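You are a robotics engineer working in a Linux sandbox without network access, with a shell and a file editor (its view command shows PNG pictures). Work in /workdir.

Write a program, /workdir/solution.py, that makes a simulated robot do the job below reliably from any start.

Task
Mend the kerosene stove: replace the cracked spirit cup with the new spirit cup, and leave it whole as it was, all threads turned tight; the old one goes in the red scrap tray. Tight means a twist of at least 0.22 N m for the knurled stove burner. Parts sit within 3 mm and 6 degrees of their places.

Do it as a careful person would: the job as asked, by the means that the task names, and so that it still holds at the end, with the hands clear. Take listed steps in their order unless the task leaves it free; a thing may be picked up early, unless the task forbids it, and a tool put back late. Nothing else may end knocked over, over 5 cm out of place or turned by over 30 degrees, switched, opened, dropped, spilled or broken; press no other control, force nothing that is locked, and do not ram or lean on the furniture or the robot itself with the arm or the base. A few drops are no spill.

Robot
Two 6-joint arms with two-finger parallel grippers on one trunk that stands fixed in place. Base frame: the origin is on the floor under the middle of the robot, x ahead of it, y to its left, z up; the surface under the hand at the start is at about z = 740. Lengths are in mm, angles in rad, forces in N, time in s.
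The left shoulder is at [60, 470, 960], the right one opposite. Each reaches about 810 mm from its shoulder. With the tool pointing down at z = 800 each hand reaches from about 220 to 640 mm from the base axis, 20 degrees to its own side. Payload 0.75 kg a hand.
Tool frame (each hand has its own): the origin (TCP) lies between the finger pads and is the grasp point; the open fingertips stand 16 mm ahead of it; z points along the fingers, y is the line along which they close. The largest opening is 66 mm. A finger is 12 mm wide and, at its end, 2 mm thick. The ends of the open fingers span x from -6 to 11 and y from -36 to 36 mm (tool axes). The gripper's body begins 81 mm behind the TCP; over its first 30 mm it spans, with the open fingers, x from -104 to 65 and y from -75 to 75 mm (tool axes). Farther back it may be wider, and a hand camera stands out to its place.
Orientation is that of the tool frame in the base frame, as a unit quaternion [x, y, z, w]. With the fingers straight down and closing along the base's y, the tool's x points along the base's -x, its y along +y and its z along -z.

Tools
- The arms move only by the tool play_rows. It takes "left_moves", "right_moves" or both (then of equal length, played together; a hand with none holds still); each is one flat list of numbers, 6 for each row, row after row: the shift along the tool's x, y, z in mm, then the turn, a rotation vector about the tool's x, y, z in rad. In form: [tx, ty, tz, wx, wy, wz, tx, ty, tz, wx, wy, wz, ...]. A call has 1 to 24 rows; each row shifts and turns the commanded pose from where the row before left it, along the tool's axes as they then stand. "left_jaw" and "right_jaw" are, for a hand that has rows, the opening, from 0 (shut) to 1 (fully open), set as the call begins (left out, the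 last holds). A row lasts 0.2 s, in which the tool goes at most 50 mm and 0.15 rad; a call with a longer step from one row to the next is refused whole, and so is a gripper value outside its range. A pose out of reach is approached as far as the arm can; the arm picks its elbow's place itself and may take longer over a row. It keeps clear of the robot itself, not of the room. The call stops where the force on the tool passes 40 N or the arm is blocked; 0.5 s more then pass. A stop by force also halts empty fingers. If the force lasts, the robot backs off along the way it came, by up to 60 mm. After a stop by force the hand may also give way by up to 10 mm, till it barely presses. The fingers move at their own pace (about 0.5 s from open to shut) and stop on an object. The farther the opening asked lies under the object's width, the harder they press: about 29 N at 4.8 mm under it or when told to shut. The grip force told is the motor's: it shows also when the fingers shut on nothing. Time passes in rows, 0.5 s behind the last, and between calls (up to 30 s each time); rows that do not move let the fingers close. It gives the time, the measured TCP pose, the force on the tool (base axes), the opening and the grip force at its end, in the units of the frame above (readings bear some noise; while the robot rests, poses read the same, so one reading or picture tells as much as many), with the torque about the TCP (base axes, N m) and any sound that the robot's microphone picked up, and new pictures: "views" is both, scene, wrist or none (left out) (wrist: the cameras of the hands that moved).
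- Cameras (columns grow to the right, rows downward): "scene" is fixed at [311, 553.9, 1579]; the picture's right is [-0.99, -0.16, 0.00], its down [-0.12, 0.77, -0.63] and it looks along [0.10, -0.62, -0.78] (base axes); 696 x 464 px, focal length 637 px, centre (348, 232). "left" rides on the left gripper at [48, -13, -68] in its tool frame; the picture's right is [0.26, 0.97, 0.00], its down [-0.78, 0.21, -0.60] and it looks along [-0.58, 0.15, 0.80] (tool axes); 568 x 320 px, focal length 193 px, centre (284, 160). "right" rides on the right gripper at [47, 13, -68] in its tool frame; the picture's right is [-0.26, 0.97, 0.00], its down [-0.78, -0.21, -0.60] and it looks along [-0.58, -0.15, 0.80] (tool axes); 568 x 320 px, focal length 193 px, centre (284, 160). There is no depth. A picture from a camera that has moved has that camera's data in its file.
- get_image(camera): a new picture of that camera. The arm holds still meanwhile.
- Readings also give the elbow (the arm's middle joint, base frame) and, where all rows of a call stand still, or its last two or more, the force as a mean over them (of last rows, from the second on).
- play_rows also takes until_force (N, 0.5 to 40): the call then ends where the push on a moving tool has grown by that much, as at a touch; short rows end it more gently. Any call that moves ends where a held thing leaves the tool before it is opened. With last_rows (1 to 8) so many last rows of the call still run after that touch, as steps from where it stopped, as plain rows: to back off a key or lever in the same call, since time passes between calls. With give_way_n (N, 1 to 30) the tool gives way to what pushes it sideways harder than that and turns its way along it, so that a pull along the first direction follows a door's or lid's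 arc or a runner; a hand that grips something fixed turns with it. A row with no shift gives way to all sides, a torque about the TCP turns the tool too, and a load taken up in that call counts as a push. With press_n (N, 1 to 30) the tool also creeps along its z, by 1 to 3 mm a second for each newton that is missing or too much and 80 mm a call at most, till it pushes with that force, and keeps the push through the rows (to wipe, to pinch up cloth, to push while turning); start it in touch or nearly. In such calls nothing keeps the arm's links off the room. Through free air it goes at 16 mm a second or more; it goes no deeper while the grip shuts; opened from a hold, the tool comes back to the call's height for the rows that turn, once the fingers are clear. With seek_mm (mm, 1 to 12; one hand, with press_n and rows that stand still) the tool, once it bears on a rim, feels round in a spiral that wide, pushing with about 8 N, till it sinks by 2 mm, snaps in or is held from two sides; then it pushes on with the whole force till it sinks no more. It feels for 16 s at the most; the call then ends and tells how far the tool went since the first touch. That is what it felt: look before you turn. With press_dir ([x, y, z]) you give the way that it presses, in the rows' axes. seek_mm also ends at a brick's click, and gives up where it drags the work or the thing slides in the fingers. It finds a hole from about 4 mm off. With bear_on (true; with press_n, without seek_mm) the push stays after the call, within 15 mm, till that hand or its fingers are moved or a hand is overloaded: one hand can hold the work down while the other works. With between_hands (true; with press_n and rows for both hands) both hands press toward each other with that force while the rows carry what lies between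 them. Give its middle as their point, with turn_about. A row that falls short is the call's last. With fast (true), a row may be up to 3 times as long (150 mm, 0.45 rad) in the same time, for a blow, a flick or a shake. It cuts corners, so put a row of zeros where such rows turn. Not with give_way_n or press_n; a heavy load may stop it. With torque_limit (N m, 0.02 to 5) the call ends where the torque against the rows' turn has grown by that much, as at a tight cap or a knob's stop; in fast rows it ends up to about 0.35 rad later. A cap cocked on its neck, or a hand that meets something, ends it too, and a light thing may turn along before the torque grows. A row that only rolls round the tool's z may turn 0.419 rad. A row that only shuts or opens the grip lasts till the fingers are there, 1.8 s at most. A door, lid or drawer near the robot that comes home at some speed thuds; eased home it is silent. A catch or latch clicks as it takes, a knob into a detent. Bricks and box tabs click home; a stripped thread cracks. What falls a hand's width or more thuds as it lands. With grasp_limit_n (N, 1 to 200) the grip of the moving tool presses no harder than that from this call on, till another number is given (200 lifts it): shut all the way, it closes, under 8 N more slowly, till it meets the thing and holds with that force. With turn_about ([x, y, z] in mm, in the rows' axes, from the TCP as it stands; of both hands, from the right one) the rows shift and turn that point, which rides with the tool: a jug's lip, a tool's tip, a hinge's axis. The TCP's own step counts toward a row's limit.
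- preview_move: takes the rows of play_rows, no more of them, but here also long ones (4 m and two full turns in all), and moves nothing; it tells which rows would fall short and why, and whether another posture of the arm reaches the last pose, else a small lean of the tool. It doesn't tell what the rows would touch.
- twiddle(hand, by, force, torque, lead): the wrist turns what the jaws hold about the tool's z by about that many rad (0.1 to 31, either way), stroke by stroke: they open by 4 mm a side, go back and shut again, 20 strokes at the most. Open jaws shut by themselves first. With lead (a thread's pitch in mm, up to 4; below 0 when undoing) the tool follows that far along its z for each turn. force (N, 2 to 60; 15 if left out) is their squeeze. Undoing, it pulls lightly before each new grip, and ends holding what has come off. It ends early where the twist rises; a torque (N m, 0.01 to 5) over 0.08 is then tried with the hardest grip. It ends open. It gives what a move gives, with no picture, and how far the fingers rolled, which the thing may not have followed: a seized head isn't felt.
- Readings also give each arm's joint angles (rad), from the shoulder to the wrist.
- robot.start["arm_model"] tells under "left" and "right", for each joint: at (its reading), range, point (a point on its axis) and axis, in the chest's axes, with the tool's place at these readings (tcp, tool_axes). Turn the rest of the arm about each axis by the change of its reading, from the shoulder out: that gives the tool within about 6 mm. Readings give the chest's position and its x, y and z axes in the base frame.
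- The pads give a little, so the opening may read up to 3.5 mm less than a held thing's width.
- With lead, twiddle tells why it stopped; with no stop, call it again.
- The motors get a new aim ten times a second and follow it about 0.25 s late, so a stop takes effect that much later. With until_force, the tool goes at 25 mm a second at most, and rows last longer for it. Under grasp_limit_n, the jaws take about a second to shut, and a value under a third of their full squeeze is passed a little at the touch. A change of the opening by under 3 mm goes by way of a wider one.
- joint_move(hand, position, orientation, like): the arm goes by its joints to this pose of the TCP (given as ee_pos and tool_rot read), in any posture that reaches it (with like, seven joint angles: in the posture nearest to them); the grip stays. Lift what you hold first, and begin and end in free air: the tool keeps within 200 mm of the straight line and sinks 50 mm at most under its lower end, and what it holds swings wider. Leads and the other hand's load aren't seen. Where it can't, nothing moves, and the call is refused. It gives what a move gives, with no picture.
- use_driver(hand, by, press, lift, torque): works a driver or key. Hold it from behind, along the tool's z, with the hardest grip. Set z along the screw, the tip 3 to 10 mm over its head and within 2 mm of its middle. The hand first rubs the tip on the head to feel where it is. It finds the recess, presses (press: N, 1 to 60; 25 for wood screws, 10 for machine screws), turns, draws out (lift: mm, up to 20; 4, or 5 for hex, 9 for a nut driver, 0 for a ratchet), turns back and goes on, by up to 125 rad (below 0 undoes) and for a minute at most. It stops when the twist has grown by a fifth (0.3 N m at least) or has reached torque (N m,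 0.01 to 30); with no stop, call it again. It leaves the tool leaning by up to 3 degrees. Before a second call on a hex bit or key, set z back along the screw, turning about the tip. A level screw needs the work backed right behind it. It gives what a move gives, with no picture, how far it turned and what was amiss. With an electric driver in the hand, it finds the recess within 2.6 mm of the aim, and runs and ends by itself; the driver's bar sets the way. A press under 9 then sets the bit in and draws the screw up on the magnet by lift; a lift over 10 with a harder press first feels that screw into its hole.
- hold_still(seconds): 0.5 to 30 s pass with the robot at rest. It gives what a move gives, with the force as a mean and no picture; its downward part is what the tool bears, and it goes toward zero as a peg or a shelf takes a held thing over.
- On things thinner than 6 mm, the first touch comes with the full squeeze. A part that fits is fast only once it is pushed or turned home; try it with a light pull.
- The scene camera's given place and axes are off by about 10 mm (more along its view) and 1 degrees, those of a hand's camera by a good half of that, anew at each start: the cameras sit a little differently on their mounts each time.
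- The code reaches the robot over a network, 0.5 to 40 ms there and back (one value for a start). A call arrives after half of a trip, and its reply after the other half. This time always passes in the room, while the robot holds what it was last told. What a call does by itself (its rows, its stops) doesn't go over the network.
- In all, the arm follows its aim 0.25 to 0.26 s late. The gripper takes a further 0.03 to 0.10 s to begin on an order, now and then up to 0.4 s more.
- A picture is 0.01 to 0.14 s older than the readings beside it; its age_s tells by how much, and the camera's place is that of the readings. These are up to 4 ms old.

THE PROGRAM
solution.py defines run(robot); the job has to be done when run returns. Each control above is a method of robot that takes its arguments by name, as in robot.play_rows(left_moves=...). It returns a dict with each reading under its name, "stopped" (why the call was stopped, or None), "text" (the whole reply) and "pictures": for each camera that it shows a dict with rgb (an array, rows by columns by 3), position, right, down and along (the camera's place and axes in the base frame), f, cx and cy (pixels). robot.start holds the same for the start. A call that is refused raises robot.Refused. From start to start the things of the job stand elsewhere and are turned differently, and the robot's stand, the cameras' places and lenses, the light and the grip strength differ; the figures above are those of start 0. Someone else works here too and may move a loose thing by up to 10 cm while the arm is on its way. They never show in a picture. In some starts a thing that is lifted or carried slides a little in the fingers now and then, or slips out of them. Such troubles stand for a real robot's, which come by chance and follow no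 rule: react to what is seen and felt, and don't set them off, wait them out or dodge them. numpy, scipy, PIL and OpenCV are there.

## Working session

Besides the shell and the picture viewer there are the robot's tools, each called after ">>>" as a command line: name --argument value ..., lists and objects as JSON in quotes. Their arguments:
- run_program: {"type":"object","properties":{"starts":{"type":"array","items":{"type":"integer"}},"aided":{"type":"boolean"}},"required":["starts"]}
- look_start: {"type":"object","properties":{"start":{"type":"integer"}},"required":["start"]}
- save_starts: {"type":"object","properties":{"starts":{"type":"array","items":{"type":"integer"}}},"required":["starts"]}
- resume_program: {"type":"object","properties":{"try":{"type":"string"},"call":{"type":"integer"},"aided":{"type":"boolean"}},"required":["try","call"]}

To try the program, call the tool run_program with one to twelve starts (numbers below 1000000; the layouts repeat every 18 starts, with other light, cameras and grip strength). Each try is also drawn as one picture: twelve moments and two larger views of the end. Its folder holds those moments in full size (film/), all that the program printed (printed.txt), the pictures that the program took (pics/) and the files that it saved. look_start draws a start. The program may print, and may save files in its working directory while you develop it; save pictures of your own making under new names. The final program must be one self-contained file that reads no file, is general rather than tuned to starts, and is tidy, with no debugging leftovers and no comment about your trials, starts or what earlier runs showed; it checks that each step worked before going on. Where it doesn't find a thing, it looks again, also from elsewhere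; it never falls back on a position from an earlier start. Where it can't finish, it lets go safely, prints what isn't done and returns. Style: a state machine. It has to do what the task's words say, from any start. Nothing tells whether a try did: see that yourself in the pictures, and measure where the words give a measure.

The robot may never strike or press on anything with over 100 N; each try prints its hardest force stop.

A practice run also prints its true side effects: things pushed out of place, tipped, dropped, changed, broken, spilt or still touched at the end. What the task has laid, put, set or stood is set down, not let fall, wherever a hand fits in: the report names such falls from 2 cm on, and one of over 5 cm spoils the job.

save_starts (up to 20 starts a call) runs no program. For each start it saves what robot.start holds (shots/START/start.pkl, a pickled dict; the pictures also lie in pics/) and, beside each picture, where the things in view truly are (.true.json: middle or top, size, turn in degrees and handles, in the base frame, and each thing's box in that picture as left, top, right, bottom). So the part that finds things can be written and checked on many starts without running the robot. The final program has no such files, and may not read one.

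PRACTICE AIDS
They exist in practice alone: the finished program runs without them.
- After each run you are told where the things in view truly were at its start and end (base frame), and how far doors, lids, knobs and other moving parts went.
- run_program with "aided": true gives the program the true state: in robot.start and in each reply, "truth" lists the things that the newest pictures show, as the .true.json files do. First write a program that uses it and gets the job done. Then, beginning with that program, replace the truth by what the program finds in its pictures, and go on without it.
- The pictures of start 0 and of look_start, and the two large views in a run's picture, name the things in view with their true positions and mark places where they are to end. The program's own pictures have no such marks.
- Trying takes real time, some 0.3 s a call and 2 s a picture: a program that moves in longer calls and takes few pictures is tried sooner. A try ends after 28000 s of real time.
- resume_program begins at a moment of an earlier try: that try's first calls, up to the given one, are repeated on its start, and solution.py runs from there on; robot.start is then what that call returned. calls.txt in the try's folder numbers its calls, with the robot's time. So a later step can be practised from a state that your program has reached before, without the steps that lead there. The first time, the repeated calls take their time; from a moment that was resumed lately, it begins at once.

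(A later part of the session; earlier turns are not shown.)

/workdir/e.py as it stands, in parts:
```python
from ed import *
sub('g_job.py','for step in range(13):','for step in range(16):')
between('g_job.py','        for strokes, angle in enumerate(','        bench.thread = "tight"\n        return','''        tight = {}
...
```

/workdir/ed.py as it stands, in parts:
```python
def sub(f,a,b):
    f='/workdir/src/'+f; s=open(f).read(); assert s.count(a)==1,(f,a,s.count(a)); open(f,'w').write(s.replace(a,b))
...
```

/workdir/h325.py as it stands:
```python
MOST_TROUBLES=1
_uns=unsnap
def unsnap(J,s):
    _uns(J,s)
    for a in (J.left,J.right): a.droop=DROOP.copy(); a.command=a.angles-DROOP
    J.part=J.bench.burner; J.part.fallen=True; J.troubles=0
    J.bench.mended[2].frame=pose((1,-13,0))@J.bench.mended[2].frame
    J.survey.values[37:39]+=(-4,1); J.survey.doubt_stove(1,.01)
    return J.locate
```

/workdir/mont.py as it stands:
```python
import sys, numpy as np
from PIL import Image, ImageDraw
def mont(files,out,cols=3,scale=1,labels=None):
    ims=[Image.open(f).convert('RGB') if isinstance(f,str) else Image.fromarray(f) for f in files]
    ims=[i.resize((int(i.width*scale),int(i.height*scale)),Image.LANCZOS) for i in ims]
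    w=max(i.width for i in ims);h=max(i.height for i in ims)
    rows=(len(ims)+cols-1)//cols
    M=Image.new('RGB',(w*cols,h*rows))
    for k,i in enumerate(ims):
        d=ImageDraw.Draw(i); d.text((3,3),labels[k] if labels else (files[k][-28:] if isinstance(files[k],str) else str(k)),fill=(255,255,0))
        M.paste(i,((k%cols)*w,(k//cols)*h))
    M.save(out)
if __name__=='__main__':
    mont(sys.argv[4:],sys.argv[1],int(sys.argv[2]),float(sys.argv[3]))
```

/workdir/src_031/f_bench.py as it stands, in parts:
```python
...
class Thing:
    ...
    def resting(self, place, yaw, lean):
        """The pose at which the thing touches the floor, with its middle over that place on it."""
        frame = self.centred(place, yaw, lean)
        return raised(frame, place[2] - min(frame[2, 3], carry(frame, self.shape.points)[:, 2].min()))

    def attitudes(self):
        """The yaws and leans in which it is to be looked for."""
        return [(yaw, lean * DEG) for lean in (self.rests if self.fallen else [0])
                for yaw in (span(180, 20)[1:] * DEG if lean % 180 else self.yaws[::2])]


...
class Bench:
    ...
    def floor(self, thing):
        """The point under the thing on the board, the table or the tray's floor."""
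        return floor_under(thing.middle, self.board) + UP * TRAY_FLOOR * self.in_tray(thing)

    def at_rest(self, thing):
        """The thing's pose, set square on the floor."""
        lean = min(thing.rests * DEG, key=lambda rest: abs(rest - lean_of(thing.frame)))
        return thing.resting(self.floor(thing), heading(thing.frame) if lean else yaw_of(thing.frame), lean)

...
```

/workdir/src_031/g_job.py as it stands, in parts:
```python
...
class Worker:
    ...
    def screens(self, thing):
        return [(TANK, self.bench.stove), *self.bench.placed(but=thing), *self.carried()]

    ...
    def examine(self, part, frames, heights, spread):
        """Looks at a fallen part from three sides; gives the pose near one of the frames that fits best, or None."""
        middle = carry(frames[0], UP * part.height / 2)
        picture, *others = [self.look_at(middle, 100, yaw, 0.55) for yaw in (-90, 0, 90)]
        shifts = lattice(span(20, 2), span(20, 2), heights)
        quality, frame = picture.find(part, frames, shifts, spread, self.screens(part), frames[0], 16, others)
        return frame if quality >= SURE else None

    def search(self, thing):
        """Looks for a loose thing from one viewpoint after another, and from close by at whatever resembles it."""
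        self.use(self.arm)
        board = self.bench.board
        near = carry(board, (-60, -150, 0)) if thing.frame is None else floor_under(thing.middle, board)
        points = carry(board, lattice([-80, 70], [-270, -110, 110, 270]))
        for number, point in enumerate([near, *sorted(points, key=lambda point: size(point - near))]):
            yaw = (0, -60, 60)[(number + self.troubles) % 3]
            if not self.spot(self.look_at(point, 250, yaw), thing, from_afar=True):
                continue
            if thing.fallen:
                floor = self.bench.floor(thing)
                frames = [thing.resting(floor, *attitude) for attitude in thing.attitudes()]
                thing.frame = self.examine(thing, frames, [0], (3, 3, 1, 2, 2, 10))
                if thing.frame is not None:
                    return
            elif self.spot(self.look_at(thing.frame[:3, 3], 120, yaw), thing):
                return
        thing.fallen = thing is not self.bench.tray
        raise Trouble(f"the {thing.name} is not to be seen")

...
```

```bash
cd /workdir && cat src/a_geometry.py src/d_arm.py
```

```text
"""Mends a kerosene stove: swaps its cracked spirit cup for the new one and lays the old one in the scrap tray.

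Grate, outer cap, inner cap, wind collar, burner and cup come off in turn and go back in the reverse order. All things
are found by fitting the edges of their shapes to the hand cameras' pictures, which also gives the arms' errors.

The state machine (class Job):

    survey_bench -> look_round -> choose
    choose       -> unscrew, take_off, pick_up, screw_in or inspect, by what is on the stove
    unscrew      -> take_off
    take_off     -> deliver
    pick_up      -> deliver, or draw_out and back where the hand has no room
    deliver      -> put_aside, scrap or fit
    fit          -> locate
    put_aside, scrap, screw_in, locate -> choose
    inspect      -> the end
    any trouble  -> recover -> deliver while the part is still held, else locate

Lengths are in mm, angles in rad unless said otherwise, forces in N and twists in N m. A pose is a 4 x 4 matrix.
"""

import copy
import itertools

import cv2
import numpy as np
from scipy.spatial.transform import Rotation

DEG = np.pi / 180
BOARD_Z, TABLE_Z = 749.0, 740.0
ORIGIN, UP = np.zeros(3), np.array([0.0, 0.0, 1.0])
DOWNWARD = np.diag([-1.0, 1.0, -1.0])


# ---------------------------------------------------------------- poses

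def turn(vector):
    return cv2.Rodrigues(np.array(vector, float))[0]


def turn_vector(matrix):
    return Rotation.from_matrix(matrix).as_rotvec()


def pose(position=(0, 0, 0), axes=np.eye(3)):
    matrix = np.eye(4)
    matrix[:3, :3], matrix[:3, 3] = axes, position
    return matrix


def level(x, y, z, yaw=0.0):
    return pose((x, y, z), turn(UP * yaw))


def inverse(frame):
    return pose(-frame[:3, 3] @ frame[:3, :3], frame[:3, :3].T)


def carry(frame, points):
    return np.asarray(points, float) @ frame[:3, :3].T + frame[:3, 3]


def nudged(frame, step):
    """The frame shifted by step[:3] and turned about its own origin by step[3:]."""
    return pose(frame[:3, 3] + step[:3], turn(step[3:]) @ frame[:3, :3])


def raised(frame, height):
    return pose(frame[:3, 3] + UP * height, frame[:3, :3])


def at_height(frame, z):
    return raised(frame, z - frame[2, 3])


def gap(goal, frame):
    """The step that nudges frame onto goal."""
    return np.r_[goal[:3, 3] - frame[:3, 3], turn_vector(goal[:3, :3] @ frame[:3, :3].T)]


def yaw_of(frame):
    return np.arctan2(-frame[0, 1], frame[1, 1])


def pitched(angle):
    return pose(axes=turn((0, angle, 0)))


def heading(frame):
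    """The yaw toward which the frame leans, or its own yaw if it hardly leans."""
    return np.arctan2(frame[1, 2], frame[0, 2]) if size(frame[:2, 2]) > 0.14 else yaw_of(frame)


def lean_of(frame):
    return np.arccos(np.clip(frame[2, 2], -1, 1))


def wrapped(angle, period=2 * np.pi):
    return (angle + period / 2) % period - period / 2


def size(vector):
    return float(np.linalg.norm(vector))


def span(reach, step):
    count = int(round(reach / step))
    return np.arange(-count, count + 1) * float(step)


def lattice(xs, ys, zs=(0.0,)):
    return np.stack(np.meshgrid(xs, ys, zs, indexing="ij"), -1).reshape(-1, 3)


# ---------------------------------------------------------------- shapes

class Shape:
    """A rigid body of turned profiles and boxes, with the edges that a camera sees on it."""

    def __init__(self):
        self.cones, self.flanks, self.boxes = [], [], []
        self.points, self.tangents = np.zeros((0, 3)), np.zeros((0, 3))

    def _add(self, points, tangents):
        self.points = np.vstack([self.points, points])
        self.tangents = np.vstack([self.tangents, np.broadcast_to(tangents, points.shape)])
        return self

    def line(self, start, end, count):
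        way = np.subtract(end, start)
        return self._add(start + np.outer((np.arange(count) + 0.5) / count, way), way / size(way))

    def loop(self, corners, spacing):
        for start, end in zip(corners, np.roll(corners, -1, axis=0)):
            self.line(start, end, int(size(end - start) / spacing))
        return self

    def circle(self, radius, z, count, at=ORIGIN):
        angle = (np.arange(count) + 0.5) * 2 * np.pi / count
        cos, sin = np.cos(angle), np.sin(angle)
        return self._add(np.c_[radius * cos, radius * sin, z + 0 * cos] + at, np.c_[-sin, cos, 0 * cos])

    def turned(self, profile, rims=(), flanks=(), spacing=2.5, at=ORIGIN):
        """A profile of (radius, z) pairs; rims and flanks name its corners and sides that show."""
        sides = [(at, *a, *b) for a, b in zip(profile, profile[1:])]
        self.cones += sides
        self.flanks += [(*sides[i], spacing) for i in flanks]
        for i in rims:
            self.circle(*profile[i], max(12, int(2 * np.pi * profile[i][0] / spacing)), at)
        return self

    def box(self, low, high, yaw=0.0, counts=(0, 0, 0)):
        limits, axes = np.array([low, high], float), turn(UP * yaw)
        self.boxes.append((limits, axes))
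        for axis, i, j in itertools.product(np.flatnonzero(counts), (0, 1), (0, 1)):
            ends = limits.copy()
            ends[:, axis - 1], ends[:, axis - 2] = limits[i, axis - 1], limits[j, axis - 2]
            self.line(*(ends @ axes.T), counts[axis])
        return self

    def edges(self, eye):
        """Points and tangents of the fixed edges and of the outlines as seen from eye."""
        seen = Shape()._add(self.points, self.tangents)
        for at, r0, z0, r1, z1, spacing in self.flanks:
            x, y, z = eye - at
            cos = (r0 + (z - z0) * (r1 - r0) / (z1 - z0)) / (np.hypot(x, y) + 1e-6)
            for sign in (-1, 1) if abs(cos) < 0.9 else ():
                axes = turn(UP * (np.arctan2(y, x) + sign * np.arccos(cos)))
                seen.line(at + axes @ (r0, 0, z0), at + axes @ (r1, 0, z1), max(2, int(abs(z1 - z0) / spacing)))
        return seen.points, seen.tangents

    def hides(self, eye, points):
        """Which of the points lie behind this body as seen from eye."""
        rays = points - eye + 1e-9
        far = np.linalg.norm(rays, axis=1)
        rays, far = rays / far[:, None], far - 0.7
        hidden = np.zeros(len(points), bool)
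        for at, r0, z0, r1, z1 in self.cones:
            aside = (eye - at)[:2]
            if z0 == z1:
                t = (z0 - eye[2]) / rays[:, 2]
                radius = np.linalg.norm(aside + t[:, None] * rays[:, :2], axis=1)
                hidden |= (t > 0) & (t < far) & ((radius - r0) * (radius - r1) < 0)
                continue
            slope = (r1 - r0) / (z1 - z0)
            radius = r0 + slope * (eye[2] - z0)
            a = rays[:, 0] ** 2 + rays[:, 1] ** 2 - (slope * rays[:, 2]) ** 2
            b = rays[:, :2] @ aside - radius * slope * rays[:, 2]
            square = b * b - a * (aside @ aside - radius ** 2)
            for sign in (-1, 1):
                t = (sign * np.sqrt(np.maximum(square, 0)) - b) / (a + 1e-12)
                z = eye[2] + t * rays[:, 2]
                hidden |= (square > 1e-3) & (t > 0) & (t < far) & ((z - z0) * (z - z1) < 0)
        for limits, axes in self.boxes:
            t = (limits + [[0.03], [-0.03]] - eye @ axes)[:, None] / (rays @ axes)
            enter, leave = t.min(0).max(1), t.max(0).min(1)
            hidden |= (enter < leave) & (enter > 0) & (enter < far)
        return hidden


# ---------------------------------------------------------------- arms

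JOINTS = [0, 1, 3, 4, 5, 6]
WRIST_REACH, WRIST_AHEAD, WRIST_APART = 594.0, 145.0, 190.0
LEAST_WRIST_BEND = 0.15
FOREARM_RADIUS = 38.0
FULLY_OPEN = 66.0
TOUCH = 6.0
STIFFNESS = 200.0
LEFT_MOUNT = pose((47.7, -12.6, -67.5), turn(np.array([-31.15, -24.0, 72.4]) * DEG))
MOUNTS = {"left": LEFT_MOUNT, "right": np.diag([1, -1, 1, 1]) @ LEFT_MOUNT @ np.diag([-1, 1, 1, 1])}

# An arm's errors: joint zeros, a shift of the whole arm, the camera's mount, and the sag of shoulder and elbow.
ZEROS, SHIFT, MOUNT, SAG = slice(0, 6), slice(6, 9), slice(9, 15), slice(15, 17)
ERROR_SPREAD = np.r_[np.array([0.8, 0.5, 0.5, 3, 3, 3]) * DEG, [10] * 3, [6] * 3, [0.45 * DEG] * 3, [0.5 * DEG] * 2]

# Friction lets a joint rest anywhere within PLAY of its command plus a droop (rad).
PLAY = np.array([4.0, 10.5, 7.5, 2.2, 1.5, 5.3]) / 1000
DROOP = np.array([0.0, 11.0, -4.0, 0.0, 2.0, 2.0]) / 1000


class Trouble(Exception):
    """A step did not work out."""


class Arm:
    """One arm. Its poses are true ones: the readings, corrected by the errors that the survey finds."""

    def __init__(self, robot, side, errors):
        self.robot, self.side, self.errors = robot, side, errors
        model = robot.start["arm_model"][side]
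        chest = pose(robot.start["chest position"], np.transpose(robot.start["chest axes"]))
        left, _, right = np.linalg.svd(np.transpose(model["tool_axes"]))
        self.model_tool = chest @ pose(model["tcp"], left @ right)
        self.model_angles = np.array(model["at"])[JOINTS]
        self.limits = np.array(model["range"])[JOINTS]
        self.limits[4, 0] = LEAST_WRIST_BEND
        self.pivots = carry(chest, np.array(model["point"])[JOINTS])
        self.axes = np.array([chest[:3, :3] @ model["axis"][i] / size(model["axis"][i]) for i in JOINTS])
        self.shoulder = self.pivots[1]
        self.wrist = carry(inverse(self.model_tool), self.pivots[4])
        self.home = pointing_down(260, 420 if side == "left" else -420, 1080)
        self.droop = DROOP.copy()
        self.read(robot.start)
        self.command = self.angles.copy()

    def forward(self, angles):
        """The tool's pose as it would be read at these angles, and its Jacobian."""
        frame, pivots, axes = np.eye(4), [], []
        for pivot, axis, angle in zip(self.pivots, self.axes, angles - self.model_angles):
            pivots.append(carry(frame, pivot))
            axes.append(frame[:3, :3] @ axis)
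            rotation = turn(axis * angle)
            frame = frame @ pose(pivot - rotation @ pivot, rotation)
        frame = frame @ self.model_tool
        return frame, np.hstack([np.cross(axes, frame[:3, 3] - pivots), axes]).T

    def true_pose(self, angles, errors):
        offsets = errors[ZEROS].copy()
        offsets[1:3] += errors[SAG] * np.sin([angles[1], angles[1] + angles[2]])
        return pose(errors[SHIFT]) @ self.forward(angles + offsets)[0]

    def mount(self, errors=None):
        return nudged(MOUNTS[self.side], (self.errors if errors is None else errors)[MOUNT])

    @property
    def tool(self):
        return self.true_pose(self.angles, self.errors)

    def wrist_way(self, goal):
        """The way from the shoulder to the wrist at that pose."""
        return carry(goal, self.wrist) - self.shoulder - self.errors[SHIFT]

    def body_room(self, goal):
        """How much nearer to the robot's chest or shoulder the wrist might come than at that pose."""
        way = self.wrist_way(goal)
        return min(way[0] - WRIST_AHEAD, size(way[:2]) - WRIST_APART)

    def slack(self, goal):
        """How far the pose lies inside the arm's working range."""
        return min(WRIST_REACH - size(self.wrist_way(goal)), self.body_room(goal))

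    def forearm(self, goal):
        """Points along the forearm at its flattest, with the tool at that pose."""
        inward = self.wrist_way(goal) * [-1, -1, 0]
        return carry(goal, self.wrist) + np.outer(range(0, 200, 20), inward / size(inward) + 0.17 * UP)

    def drawn_in(self, goal):
        """The pose, shifted level till it lies in the arm's working range."""
        shifted = goal
        for _ in range(100):
            if self.slack(shifted) > 0 and self.reaches(shifted):
                return shifted
            inward = self.wrist_way(shifted) * [-1, -1, 0] if self.body_room(shifted) > 0 else np.array([1.0, 0, 0])
            shifted = pose(4 * inward / size(inward)) @ shifted
        return goal

    def solve(self, goal):
        """The joint readings at which the tool truly has that pose, with the elbow up and the wrist unflipped."""
        way = goal[:3, 3] - self.shoulder
        bearing = np.arctan2(way[1], way[0]) * self.axes[0][2]
        angles = np.array([bearing, 0.4, 1.5, 0, 1.24, wrapped(bearing - yaw_of(goal) * self.axes[0][2])])
        for _ in range(30):
            step = np.linalg.solve(self.forward(angles)[1], gap(goal, self.true_pose(angles, self.errors)))
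            angles += step * min(1, 0.3 / (np.abs(step).max() + 1e-9))
            if size(step) < 1e-5:
                if np.all((angles > self.limits[:, 0] + 0.05) & (angles < self.limits[:, 1] - 0.05)):
                    return angles
                break
        raise Trouble(f"the {self.side} hand can't reach {goal[:3, 3].round()}")

    def reaches(self, goal, spare_roll=0.0):
        try:
            return abs(self.solve(goal)[5]) < self.limits[5, 1] - spare_roll
        except Trouble:
            return False

    def read(self, reply):
        """Takes over a reply; joint angles and tool pose are merged, as each is rounded in its own way."""
        self.reply = reply
        angles = np.array(reply[self.side + "_joint angles"])[JOINTS]
        told = pose(reply[self.side + "_ee_pos"], Rotation.from_quat(reply[self.side + "_tool_rot"]).as_matrix())
        frame, jacobian = self.forward(angles)
        weights = np.array([0.006] * 3 + [0.7] * 3)
        rows = np.vstack([jacobian * weights[:, None], np.eye(6)])
        self.angles = angles + np.linalg.lstsq(rows, np.r_[gap(told, frame) * weights, np.zeros(6)], rcond=None)[0]
        self.width = reply[self.side + "_gripper_width"]
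        self.force = np.array(reply.get(self.side + "_mean force", reply[self.side + "_ft_force"]))
        self.twist = reply[self.side + "_torque"][2]

    def play(self, rows, jaw=None, **options):
        """Plays rows and tells whether a torque limit ended them; any other stop is trouble."""
        if jaw is not None:
            options[self.side + "_jaw"] = float(np.clip(jaw / FULLY_OPEN, 0, 1))
        for first in range(0, len(rows), 24):
            options[self.side + "_moves"] = np.ravel(rows[first:first + 24]).astype(float).tolist()
            self.read(self.robot.play_rows(**options))
            stop = self.reply["stopped"] or next((key for key in self.reply if "out of reach" in key), None)
            if stop:
                self.command, self.droop = self.angles.copy(), DROOP.copy()
                if "torque_limit" in options and "torque" in stop:
                    return True
                raise Trouble(stop)
        return False

    def drive(self, command, step, rest=1, free=True, **options):
        """Takes the commanded pose along a straight line to this joint command; in free air it learns the droop."""
        rows, before, change = [], self.angles, command - self.command
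        path = [self.forward(self.command + t * change)[0] for t in np.linspace(0, 1, 9)]
        swing = 8 * max(size(gap(a, b)[3:]) for a, b in zip(path, path[1:]))
        count = int(max(size(gap(path[-1], path[0])[:3]) / step, swing / 0.13)) + 1
        frame = path[0]
        for t in np.arange(1, count + 1) / count:
            ahead = self.forward(self.command + t * change)[0]
            ahead[:3, 3] = (1 - t) * path[0][:3, 3] + t * path[-1][:3, 3]
            rows.append(gap(inverse(frame) @ ahead, np.eye(4)))
            frame = ahead
        self.command = command
        self.play(rows + [np.zeros(6)] * rest, **options)
        if free:
            lag, moved = self.angles - self.command, self.angles - before
            trust = 0.7 * np.clip(np.abs(moved) / 0.006 - 0.3, 0, 1)
            droop = self.droop + trust * (lag + np.sign(moved) * PLAY - self.droop)
            self.droop = np.clip(droop, lag - PLAY, lag + PLAY)

    def move(self, goal, step=30, **options):
        """Goes to the pose, with the command set beyond it by what friction will take."""
        wanted = self.solve(self.drawn_in(goal))
        self.drive(wanted - self.droop + PLAY * np.clip((wanted - self.angles) / 0.003, -1, 1), step, **options)

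    def trim(self, goal, height_tolerance):
        """One correction. The wrist has the least friction, so it takes what is small and sideways."""
        error, jacobian = gap(goal, self.tool), self.forward(self.angles)[1]
        change = np.linalg.solve(jacobian, error)
        free = np.r_[np.abs(change[:3]) > [0.003, height_tolerance / 600, 0.004], True, True, True]
        weights = np.array([10, 10, 1, 60, 60, 60])[:, None]
        change[~free] = 0
        change[free] = np.linalg.lstsq(jacobian[:, free] * weights, error * weights[:, 0], rcond=None)[0]
        free &= np.abs(change) > [0.0003, 0.0003, 0.0003, 0.0006, 0.0006, 0.004]
        lead = np.sign(change) * (self.command + self.droop - self.angles)
        self.drive(self.command + free * (0.7 * change + 0.45 * np.sign(change) * (PLAY - lead)), step=6)

    def settle(self, goal, tolerance=0.7, height_tolerance=1.8, tries=10, **options):
        """Goes to the pose and corrects till the tool rests there."""
        self.move(goal, **options)
        for _ in range(tries):
            error = gap(goal, self.tool)
            if size(error[:2]) < tolerance and abs(error[2]) < height_tolerance and size(error[3:]) < 1.2 * DEG:
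                return
            if self.force[2] > 2 * TOUCH:
                break
            self.trim(goal, height_tolerance)
        if size(gap(goal, self.tool)[:3] * [1, 1, 0.5]) > tolerance + 1.5:
            raise Trouble(f"something keeps the {self.side} hand from its place")

    def sink(self, z):
        """Lowers the tool to that height or till something bears it; the shoulder alone keeps it best on its line."""
        for _ in range(8):
            height, command = self.tool[2, 3], self.command.copy()
            if height < z + 1 or self.force[2] > 2 * TOUCH:
                return
            command[1] = max(command[1], self.angles[1] - self.droop[1] + PLAY[1]) + 0.011
            self.drive(command, step=5, rest=2, free=False)
            if self.force[2] > TOUCH and self.tool[2, 3] > height - 1.5:
                return

    def touch_down(self, goal):
        """Lowers the tool gently past the pose till something bears it; gives how far above the pose that is."""
        self.move(raised(goal, 1), step=3, free=False)
        self.sink(goal[2, 3] - 8)
        return self.tool[2, 3] - goal[2, 3]

    def bear_down(self, force):
        """Pushes straight down on what the tool touches, with about that force."""
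        for _ in range(3):
            if self.force[2] < 0.8 * force:
                torques = self.forward(self.angles)[1][2] / 1000 * (self.force[2] - force)
                self.drive(self.command + torques / STIFFNESS, step=12, rest=2, free=False)

    def relax(self):
        """Takes the push off the tool without moving it; the twist stays, so that nothing is turned back."""
        self.drive(np.r_[(self.angles - self.droop)[:5], self.command[5]], step=12, rest=0, free=False)

    def roll(self, angle, rate=0.4, **options):
        """Turns the last joint alone; with the tool pointing down, a positive angle is anticlockwise from above."""
        count = int(abs(angle) / rate) + 1
        self.command = self.command + np.eye(6)[5] * angle
        return self.play([np.eye(6)[5] * -angle / count] * count + [np.zeros(6)] * 2, **options)

    def jaws(self, width):
        self.play([np.zeros(6)] * 2, jaw=width)

    def snapshot(self):
        return Picture(self.robot.get_image(camera=self.side)["pictures"][self.side])

    def blank_fingers(self, picture):
        for hull in finger_hulls(self.width):
            picture.blank(carry(inverse(self.mount()), hull), 3)

    def look(self):
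        picture = self.snapshot()
        self.blank_fingers(picture)
        picture.camera = self.tool @ self.mount()
        return picture


def pointing_down(x, y, z, yaw=0.0):
    return level(x, y, z, yaw) @ pose(axes=DOWNWARD)
```

```bash
cd /workdir && cat ed.py && cat t22.py && cat lib.py | head -60 && cat t13.py && tail -60 runs/034_start325/dbg.txt
```

```text
def sub(f,a,b):
    f='/workdir/src/'+f; s=open(f).read(); assert s.count(a)==1,(f,a,s.count(a)); open(f,'w').write(s.replace(a,b))
def between(f,a,b,new):
    f='/workdir/src/'+f; s=open(f).read(); assert s.count(a)==1,(f,a,s.count(a)); i=s.index(a); j=s.index(b,i+1) if b else len(s); open(f,'w').write(s[:i]+new+s[j:])
from lib import *
run='034_start325'; log,cams=load(run); ns=sorted(cams)
for n0 in (251,276):
    i=ns.index(n0); J,P=job_at(run,n0); Ps=[getpic(run,n) for n in ns[i:i+3]]; b=J.bench.burner
    f=level(329.9,322.1,767.7,-110.4*DEG)@pitched(90*DEG); sc=J.screens(b)
    q,g=refine(Ps,b,f,(3,3,1,2,2,10),sc); print(n0,q,fr(g),[round(refine([p],b,f,(3,3,1,2,2,10),sc)[0],2) for p in Ps])
    for p in Ps: print('  single',fr(refine([p],b,f,(3,3,1,2,2,10),sc)[1]),p.scores(b.shape,g,np.zeros((1,3)),2,paint=b.paint,least=.5),p.scores(b.shape,g,np.zeros((1,3)),1,paint=b.paint,least=.5))
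    floor=J.bench.floor(b); frames=[b.resting(floor,*a) for a in b.attitudes()]
    for blur in (2,1):
      for k,(s,h) in enumerate(Ps[0].rank(b.shape,frames,lattice(span(20,2),span(20,2)),blur,others=Ps[1:],paint=b.paint,least=.5)):
        if k<4 or abs(lean_of(h)/DEG-90)<3 and abs(heading(h)/DEG+110)<25: print(blur,k,'%.2f'%s,fr(h),'%.2f'%refine(Ps,b,h,(3,3,1,2,2,10),sc)[0])
save([draw(p,p.viewed([(b.shape,g)]),k=5,half=40) for p in Ps],3)
import glob,pickle
exec(''.join(open(f).read() for f in sorted(glob.glob('/workdir/src/*.py'))))
from mont import mont
_L={}
def load(run):
    if run not in _L:
        d=glob.glob(f'/workdir/runs/{run:03d}*')[0] if isinstance(run,int) else '/workdir/runs/'+run
        _L[run]=pickle.load(open(d+'/log.pkl','rb')),pickle.load(open(d+'/cams.pkl','rb'))
    return _L[run]
def getpic(run,n):
    log,cams=load(run); c=cams[n]; P=Picture(list(log[n]['pictures'].values())[0]); P.camera=c['cam']; P.c=c; P.truth=truth(log[n]); P.name=f'{run}/{n}'
    for h in finger_hulls(c['w']): P.blank(carry(inverse(c['cam'])@c['tool'],h),3)
    return P
def draw(P,bodies,k=3,half=None,screens=()):
    px=P.outline(bodies,screens)[2]; P.marks=[px]
    if half is None: return show(P,None,k=k)
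    c=(px.min(0)+px.max(0))/2 if len(px) else np.array([284,160]); x=int(np.clip(c[0]-half,0,568-2*half)); y=int(np.clip(c[1]-half,0,320-2*half))
    return show(P,None,box=(x,y,x+2*half,y+2*half),k=k)
def bundle(views,x0,sig,reaches=(6,5,4,3,3,2,2,1.5,1.5)):
    """views: list of (P, fn(x)->bodies in camera frame, indices of x that matter)"""
    x=x0.copy()
    for reach in reaches:
        H=np.diag(sig**-2.); b=H@(x0-x); stats=[]
        for P,fn,idx in views:
            B=fn(x); owner,own,px,nr=P.outline(B); eyes=[inverse(f)[:3,3] for s,f in B]
            al=lambda B:np.vstack([P.project(carry(f,s.edges(e)[0])) for (s,f),e in zip(B,eyes)])
            A=al(B); sel=np.linalg.norm(A[None]-px[:,None],axis=2).argmin(1)
            o,fd=P.match(px,nr,reach); J=np.zeros((len(px),len(x)))
            for i in idx:
                y=x.copy(); y[i]+=1e-5; A2=al(fn(y))
                if len(A2)==len(A): J[:,i]=((A2-A)[sel]*nr).sum(1)/1e-5
            w=fd*solitude(px,nr)/(1+(3*o/reach)**2)/.49
            H+=J.T@(J*w[:,None]); b+=J.T@(w*o); m=fd&(abs(o)<1); stats.append(f'{P.name}:{m.sum()}/{len(m)}:{o[m].std():.2f}')
        x+=np.linalg.solve(H,b)
    print(*stats); return x,np.sqrt(np.diag(np.linalg.inv(H)))
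import os
class _R: n=0
def job_at(run,n):
    """A Job in the state in which picture n of that run was taken, and the picture."""
    log,cams=load(run); r=_R(); r.start=log[0]; r.Refused=KeyError; J=Job(r); unsnap(J,cams[n]['snap'])
    m=max(k for k in range(n+1) if 'left_ee_pos' in log[k])
    for a in (J.left,J.right): a.read(log[m])
    P=getpic(run,n); P.n=n
    return J,P
def save(ims,cols=2,name='v/a.png'):
    if os.path.exists(name): os.remove(name)
    ims=list(ims)+[ims[0]*0]*(-len(ims)%cols)
    cv2.imwrite(name,np.vstack([np.hstack(ims[i:i+cols]) for i in range(0,len(ims),cols)])[...,::-1])
def crop(run,n,key,half=32,k=5):
    J,P=job_at(run,n); log=load(run)[0]
    t=[v for q,v in P.truth.items() if key in q]
    if not t: return None
    off=J.bench.board[:2,3]-[v for q,v in truth(log[0]).items() if 'board' in q][0]['centre'][:2]
    p=np.array(t[0]['centre'])+[*off,0]; q=carry(inverse(P.camera),p); c=P.project(q)
    if not P.clear[P.cell(c)]: return None
    x=int(np.clip(c[0]-half,0,568-2*half)); y=int(np.clip(c[1]-half,0,320-2*half)); P.marks=[]
    im=np.ascontiguousarray(show(P,None,box=(x,y,x+2*half,y+2*half),k=k)); cv2.putText(im,f"{run[4:]}/{n} t{t[0].get('tilt')} d{size(q):.0f}",(3,14),0,.5,(0,255,0)); return im
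import re
def found(run,n,half=60,k=2,which=0,plain=False):
    """Picture n with the logged fit drawn in."""
from lib import *
import sys
log,_=load(sys.argv[1]); s=sys.argv[4] if len(sys.argv)>4 else 'left'
for n in range(int(sys.argv[2]),int(sys.argv[3])):
    d=log[n]
    if d['call']=='get_image': print(n,'pic',[(k.split()[-1],v['centre'],v['yaw'],v.get('tilt')) for k,v in truth(d).items() if any(q in k for q in (sys.argv[5:] or ['tank','burner']))]); continue
    m=np.array(d['args'][s+'_moves']).reshape(-1,6)
    print(n,d['time_s'],len(m),m.sum(0).round(2),d[s+'_ee_pos'],d.get(s+'_mean force',d[s+'_ft_force']),d[s+'_torque'][2],d[s+'_joint angles'][6],d[s+'_gripper_width'])
245 390s locate burner
    find 248 burner 25 q 0.03 [350.2 360.8 749. ] lean 0.0 yaw 75.1
    find 248 burner 224 q 0.46 [323.5 315.1 784.9] lean 128.6 yaw -97.2
    find 251 burner 56 q 0.35 [320.5 314.3 785. ] lean 133.1 yaw -85.0
    find 258 burner 168 q 0.55 [326.  318.9 784.9] lean 129.4 yaw -100.1
    find 261 burner 56 q 0.38 [320.5 314.3 784.8] lean 132.1 yaw -84.4
    find 268 burner 0 q 0.00 -
    find 270 burner 0 q 0.00 -
    find 273 burner 112 q 0.79 [329.9 322.1 767.7] lean 89.6 yaw -110.4
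    find 276 burner 56 q 0.39 [319.  313.2 785.4] lean 135.3 yaw -78.3
    find 283 burner 224 q 0.63 [316.3 280.1 785. ] lean 129.6 yaw 71.1
    find 286 burner 56 q 0.36 [303.  301.7 783. ] lean 131.0 yaw -18.2
    find 293 burner 224 q 0.51 [448.9 276.6 767.6] lean 90.4 yaw 81.3
    find 296 burner 56 q 0.36 [458.4 275.1 785.4] lean 127.9 yaw 75.8
    find 306 burner 56 q 0.50 [431.  189.7 785. ] lean 129.3 yaw -61.9
    find 309 burner 56 q 0.33 [451.3 204.6 785.1] lean 127.0 yaw -94.1
    find 320 burner 56 q 0.60 [333.5 277.1 785. ] lean 129.0 yaw 88.5
    find 323 burner 56 q 0.34 [322.6 295.4 792.3] lean 177.9 yaw 0.1
Trouble in locate: the burner is not to be seen
      T knurled stove burner [315.0, 300.0, 768.0] [38.0, 38.0, 47.0] yaw 160.0 tilt 90
327 546s withdraw burner
Not done: the burner is not fitted; the wind collar is not fitted; the inner cap is not fitted; the outer cap is not fitted; the grate is not fitted; the burner is not tight.
```

```bash
cd /workdir && python3 - <<'E'
from ed import *
sub('g_job.py',"""                floor = self.bench.floor(thing)
                frames = [thing.resting(floor, *attitude) for attitude in thing.attitudes()]
                thing.frame = self.examine(thing, frames, [0], (3, 3, 1, 2, 2, 10))
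""","""                frames = [thing.resting(self.bench.floor(thing), *attitude) for attitude in thing.attitudes()]
                thing.frame = self.examine(thing, [self.bench.at_rest(thing), *frames], [0], (3, 3, 1, 2, 2, 10))
""")
sub('g_job.py',"self.screens(part), frames[0], 16, others)","self.screens(part), frames[0], 60, others)")
E
sed -i 's/MOST_TROUBLES=1$/MOST_TROUBLES=5/' h325.py && python3 mk.py 033_start325:245 h325.py
```

```text
(no output)
```

>>> resume_program --try "032_start325" --call 236 --aided true

```text
start 325: the program ran to its end; ended at 768 s after 253 calls; force stops 0; side effects: none; picture: runs/035_start325/film.png
truly, at the start (base frame, mm): new spirit cup middle [316.0, 118.0, 756.0], turned 47.0 degrees; steel wind collar middle [454.0, 230.0, 880.0], turned -90.0 degrees; perforated outer cap middle [454.0, 230.0, 886.0], turned -90.0 degrees; black pan grate middle [454.0, 230.0, 915.0], turned -90.0 degrees; knurled stove burner middle [454.0, 230.0, 859.0], turned -90.0 degrees; cracked spirit cup middle [454.0, 230.0, 840.0], turned -90.0 degrees; kero scrap top [447.0, 47.0, 753.0], turned 86.0 degrees; red scrap tray middle [447.0, 47.0, 763.0], turned 86.0 degrees; brass stove tank middle [458.0, 218.0, 833.0], turned -90.0 degrees; kerosene stove board middle [429.0, 230.0, 750.0], turned -90.0 degrees
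truly, at the end (base frame, mm): new spirit cup middle [447.0, 234.0, 840.0], turned 51.0 degrees; steel wind collar middle [447.0, 234.0, 880.0], turned -87.0 degrees; perforated outer cap middle [447.0, 233.0, 886.0], turned -75.0 degrees; black pan grate middle [447.0, 234.0, 915.0], turned -90.0 degrees; knurled stove burner middle [446.0, 234.0, 859.0], turned -75.0 degrees; cracked spirit cup middle [446.0, 46.0, 760.0], turned -90.0 degrees; kero scrap top [447.0, 47.0, 753.0], turned 86.0 degrees; teal pack towel middle [465.0, -512.0, 761.0], its own corners [[561.0, -431.0, 741.0], [536.0, -505.0, 741.0], [425.0, -614.0, 758.0], [482.0, -441.0, 747.0]], 22% lying open; brass stove tank middle [451.0, 222.0, 833.0], turned -90.0 degrees; kerosene stove board middle [429.0, 230.0, 750.0], turned -90.0 degrees
```

```bash
cd /workdir && grep -v -e settle -e sink runs/035_start325/dbg.txt | head -90
```

```text
245 390s locate burner
    find 248 burner 25 q 0.03 [350.2 360.8 749. ] lean 0.0 yaw 75.1
    find 248 burner 224 q 0.52 [323.4 315.2 784.9] lean 129.1 yaw -96.3
    find 251 burner 57 q 0.60 [330.9 322.8 769.4] lean 90.8 yaw -110.1
255 408s choose burner
255 408s pick_up burner
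    find 258 burner 25 q 0.89 [330.4 324.  767.9] lean 89.8 yaw -109.6
    close 261 36.6 31.9
    lift 262 36.6 [ 2.8 -3.3 -5.3]
262 424s deliver burner
262 424s put_aside burner
    find 267 burner 29 q 0.92 [-13.   -0.1  28.5] lean 137.9 yaw 0.5
    touch 269 0.1 [ 0.2 -1.  -0.1 -0.3  0.  -0.1] [-3.8  2.3  6.8]
    find 273 burner 25 q 0.83 [351.2 360.1 749. ] lean 0.3 yaw 44.9
273 440s choose burner
273 440s pick_up burner
    find 278 burner 25 q 0.81 [351.4 360.7 749.1] lean 0.2 yaw 44.8
    close 285 36.9 31.9
    lift 286 36.9 [-0.6 -0.8 -5.9]
286 459s deliver burner
286 459s fit burner
    find 290 burner 29 q 0.87 [-0.5  0.2 35.6] lean 179.7 yaw 0.1
    learn 290 left True [163 199  22  23] [454.67 235.31   0.49] cam [ 0.1 -0.   0.1  0.  -0.  -0. ]
    touch 299 4.9 [-0.6  0.5 -4.9  0.2  0.4  0.6] [-3.2  1.  11.3]
302 482s locate burner
    learn 304 left True [191 228  35  36] [454.62 234.58   0.63] cam [-0.   0.1 -0.1  0.   0.  -0. ]
    find 304 burner 9 q 0.90 [455.  234.5 839.8] lean 0.3 yaw -30.2
304 483s choose burner
304 483s screw_in burner
    learn 306 left True [188 228  35  36] [454.64 234.64   0.65] cam [-0.1 -0.  -0.1  0.   0.   0. ]
    close 313 36.6 32.1
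    close 320 36.6 31.9
    close 327 36.6 31.9
    close 335 36.6 31.9
   STOP 338 stopped in row 17 (left hand): the torque grew by the amount asked; the commanded pose is now the measured one
    tighten 346 0.37250000000000005 [ 1.15 -1.38 19.8 ] [0.08 0.09 0.1  0.05 0.12 0.13 0.07 0.06]
    learn 351 left True [188 228  37  38] [454.08 234.95   0.09] cam [-0.  -0.  -0.1 -0.   0.   0. ]
    find 351 burner 9 q 0.85 [454.2 235.  836.3] lean 0.3 yaw -30.2
The burner is tight with 0.37 N m.
351 576s choose burner
351 576s pick_up wind collar
    find 354 wind collar 25 q 0.88 [322.8 524.3 749.1] lean 2.1 yaw -0.6
    close 367 56.1 31.9
    lift 368 56.1 [-1.4  0.2 -5. ]
368 598s deliver wind collar
368 598s fit wind collar
    find 372 wind collar 29 q 0.83 [ 2.2  0.1 24.4] lean 179.7 yaw -29.8
    learn 372 left True [158 195  22  22] [454.04 234.98   0.04] cam [ 0.1 -0.  -0.  -0.  -0.  -0. ]
    touch 385 -0.0 [-1.2 -0.2  0.  -0.   0.1 -0.1] [-2.7  2.2  7.6]
388 625s locate wind collar
    learn 391 left True [155 195  40  40] [454.07 234.97   0.08] cam [ 0.  0. -0. -0. -0. -0.]
    find 391 wind collar 5 q 0.97 [454.9 234.8 867.9] lean 0.1 yaw -0.0
391 627s choose wind collar
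391 627s pick_up inner cap
    find 395 inner cap 25 q 0.97 [414.9 399.2 749. ] lean 0.2 yaw 14.8
    close 401 21.4 32.1
    lift 402 21.4 [ 0.5  0.5 -3.7]
402 641s deliver inner cap
402 641s fit inner cap
    find 406 inner cap 29 q 0.90 [ 2.4  0.2 23.1] lean 179.8 yaw -20.0
    learn 406 left True [119 147  29  29] [453.93 235.01   0.01] cam [ 0.2 -0.1  0.2 -0.  -0.2 -0. ]
    touch 421 -0.5 [ 0.1 -0.1  0.5 -0.1 -0.  -0. ] [-0.2  0.1  9.7]
424 668s locate inner cap
    learn 427 left True [157 199  40  40] [454.03 235.08   0.04] cam [-0.1  0.   0.   0.   0.  -0. ]
    find 427 inner cap 5 q 0.96 [453.8 235.2 874.8] lean 0.4 yaw -10.0
427 669s choose inner cap
427 669s pick_up outer cap
    find 430 outer cap 25 q 1.01 [492.6 394.3 748.7] lean 0.4 yaw 14.4
    close 434 35.0 32.4
    lift 435 35.0 [-1.   0.1 -4.2]
435 681s deliver outer cap
435 681s fit outer cap
    find 439 outer cap 29 q 0.82 [ 2.9  0.1 36.9] lean 179.9 yaw -29.9
    learn 439 left True [147 188  30  31] [454.02 235.12   0.05] cam [ 0.  -0.  -0.2  0.   0.  -0. ]
    touch 445 -0.3 [-0.9  0.7  0.3 -0.1  0.   0. ] [-1.8  0.8  9.2]
448 700s locate outer cap
    learn 451 left True [155 198  40  41] [453.95 235.08   0.02] cam [ 0.  0.  0. -0. -0.  0.]
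    find 451 outer cap 4 q 0.89 [454.5 234.3 870.2] lean 0.3 yaw -0.1
451 702s choose outer cap
451 702s pick_up grate
    find 454 grate 25 q 0.86 [458.8 528.4 748.6] lean 0.2 yaw 0.0
    close 464 3.4 31.8
    lift 465 3.4 [ 1.9  0.7 -6.2]
465 719s deliver grate
465 719s fit grate
    find 468 grate 29 q 0.78 [-20.8   0.1  19.6] lean 179.8 yaw -30.0
    learn 468 left True [64 80 46 48] [454.02 235.01   0.04] cam [-0.1  0.1 -0.1  0.   0.  -0. ]
    touch 478 0.3 [-1.  -0.1 -0.3 -0.  -0.  -0.2] [-3.5  2.6  8. ]
481 742s locate grate
    learn 484 left True [ 69 106  44  46] [454.03 234.97   0.02] cam [-0.  -0.  -0.1 -0.   0.  -0. ]
```

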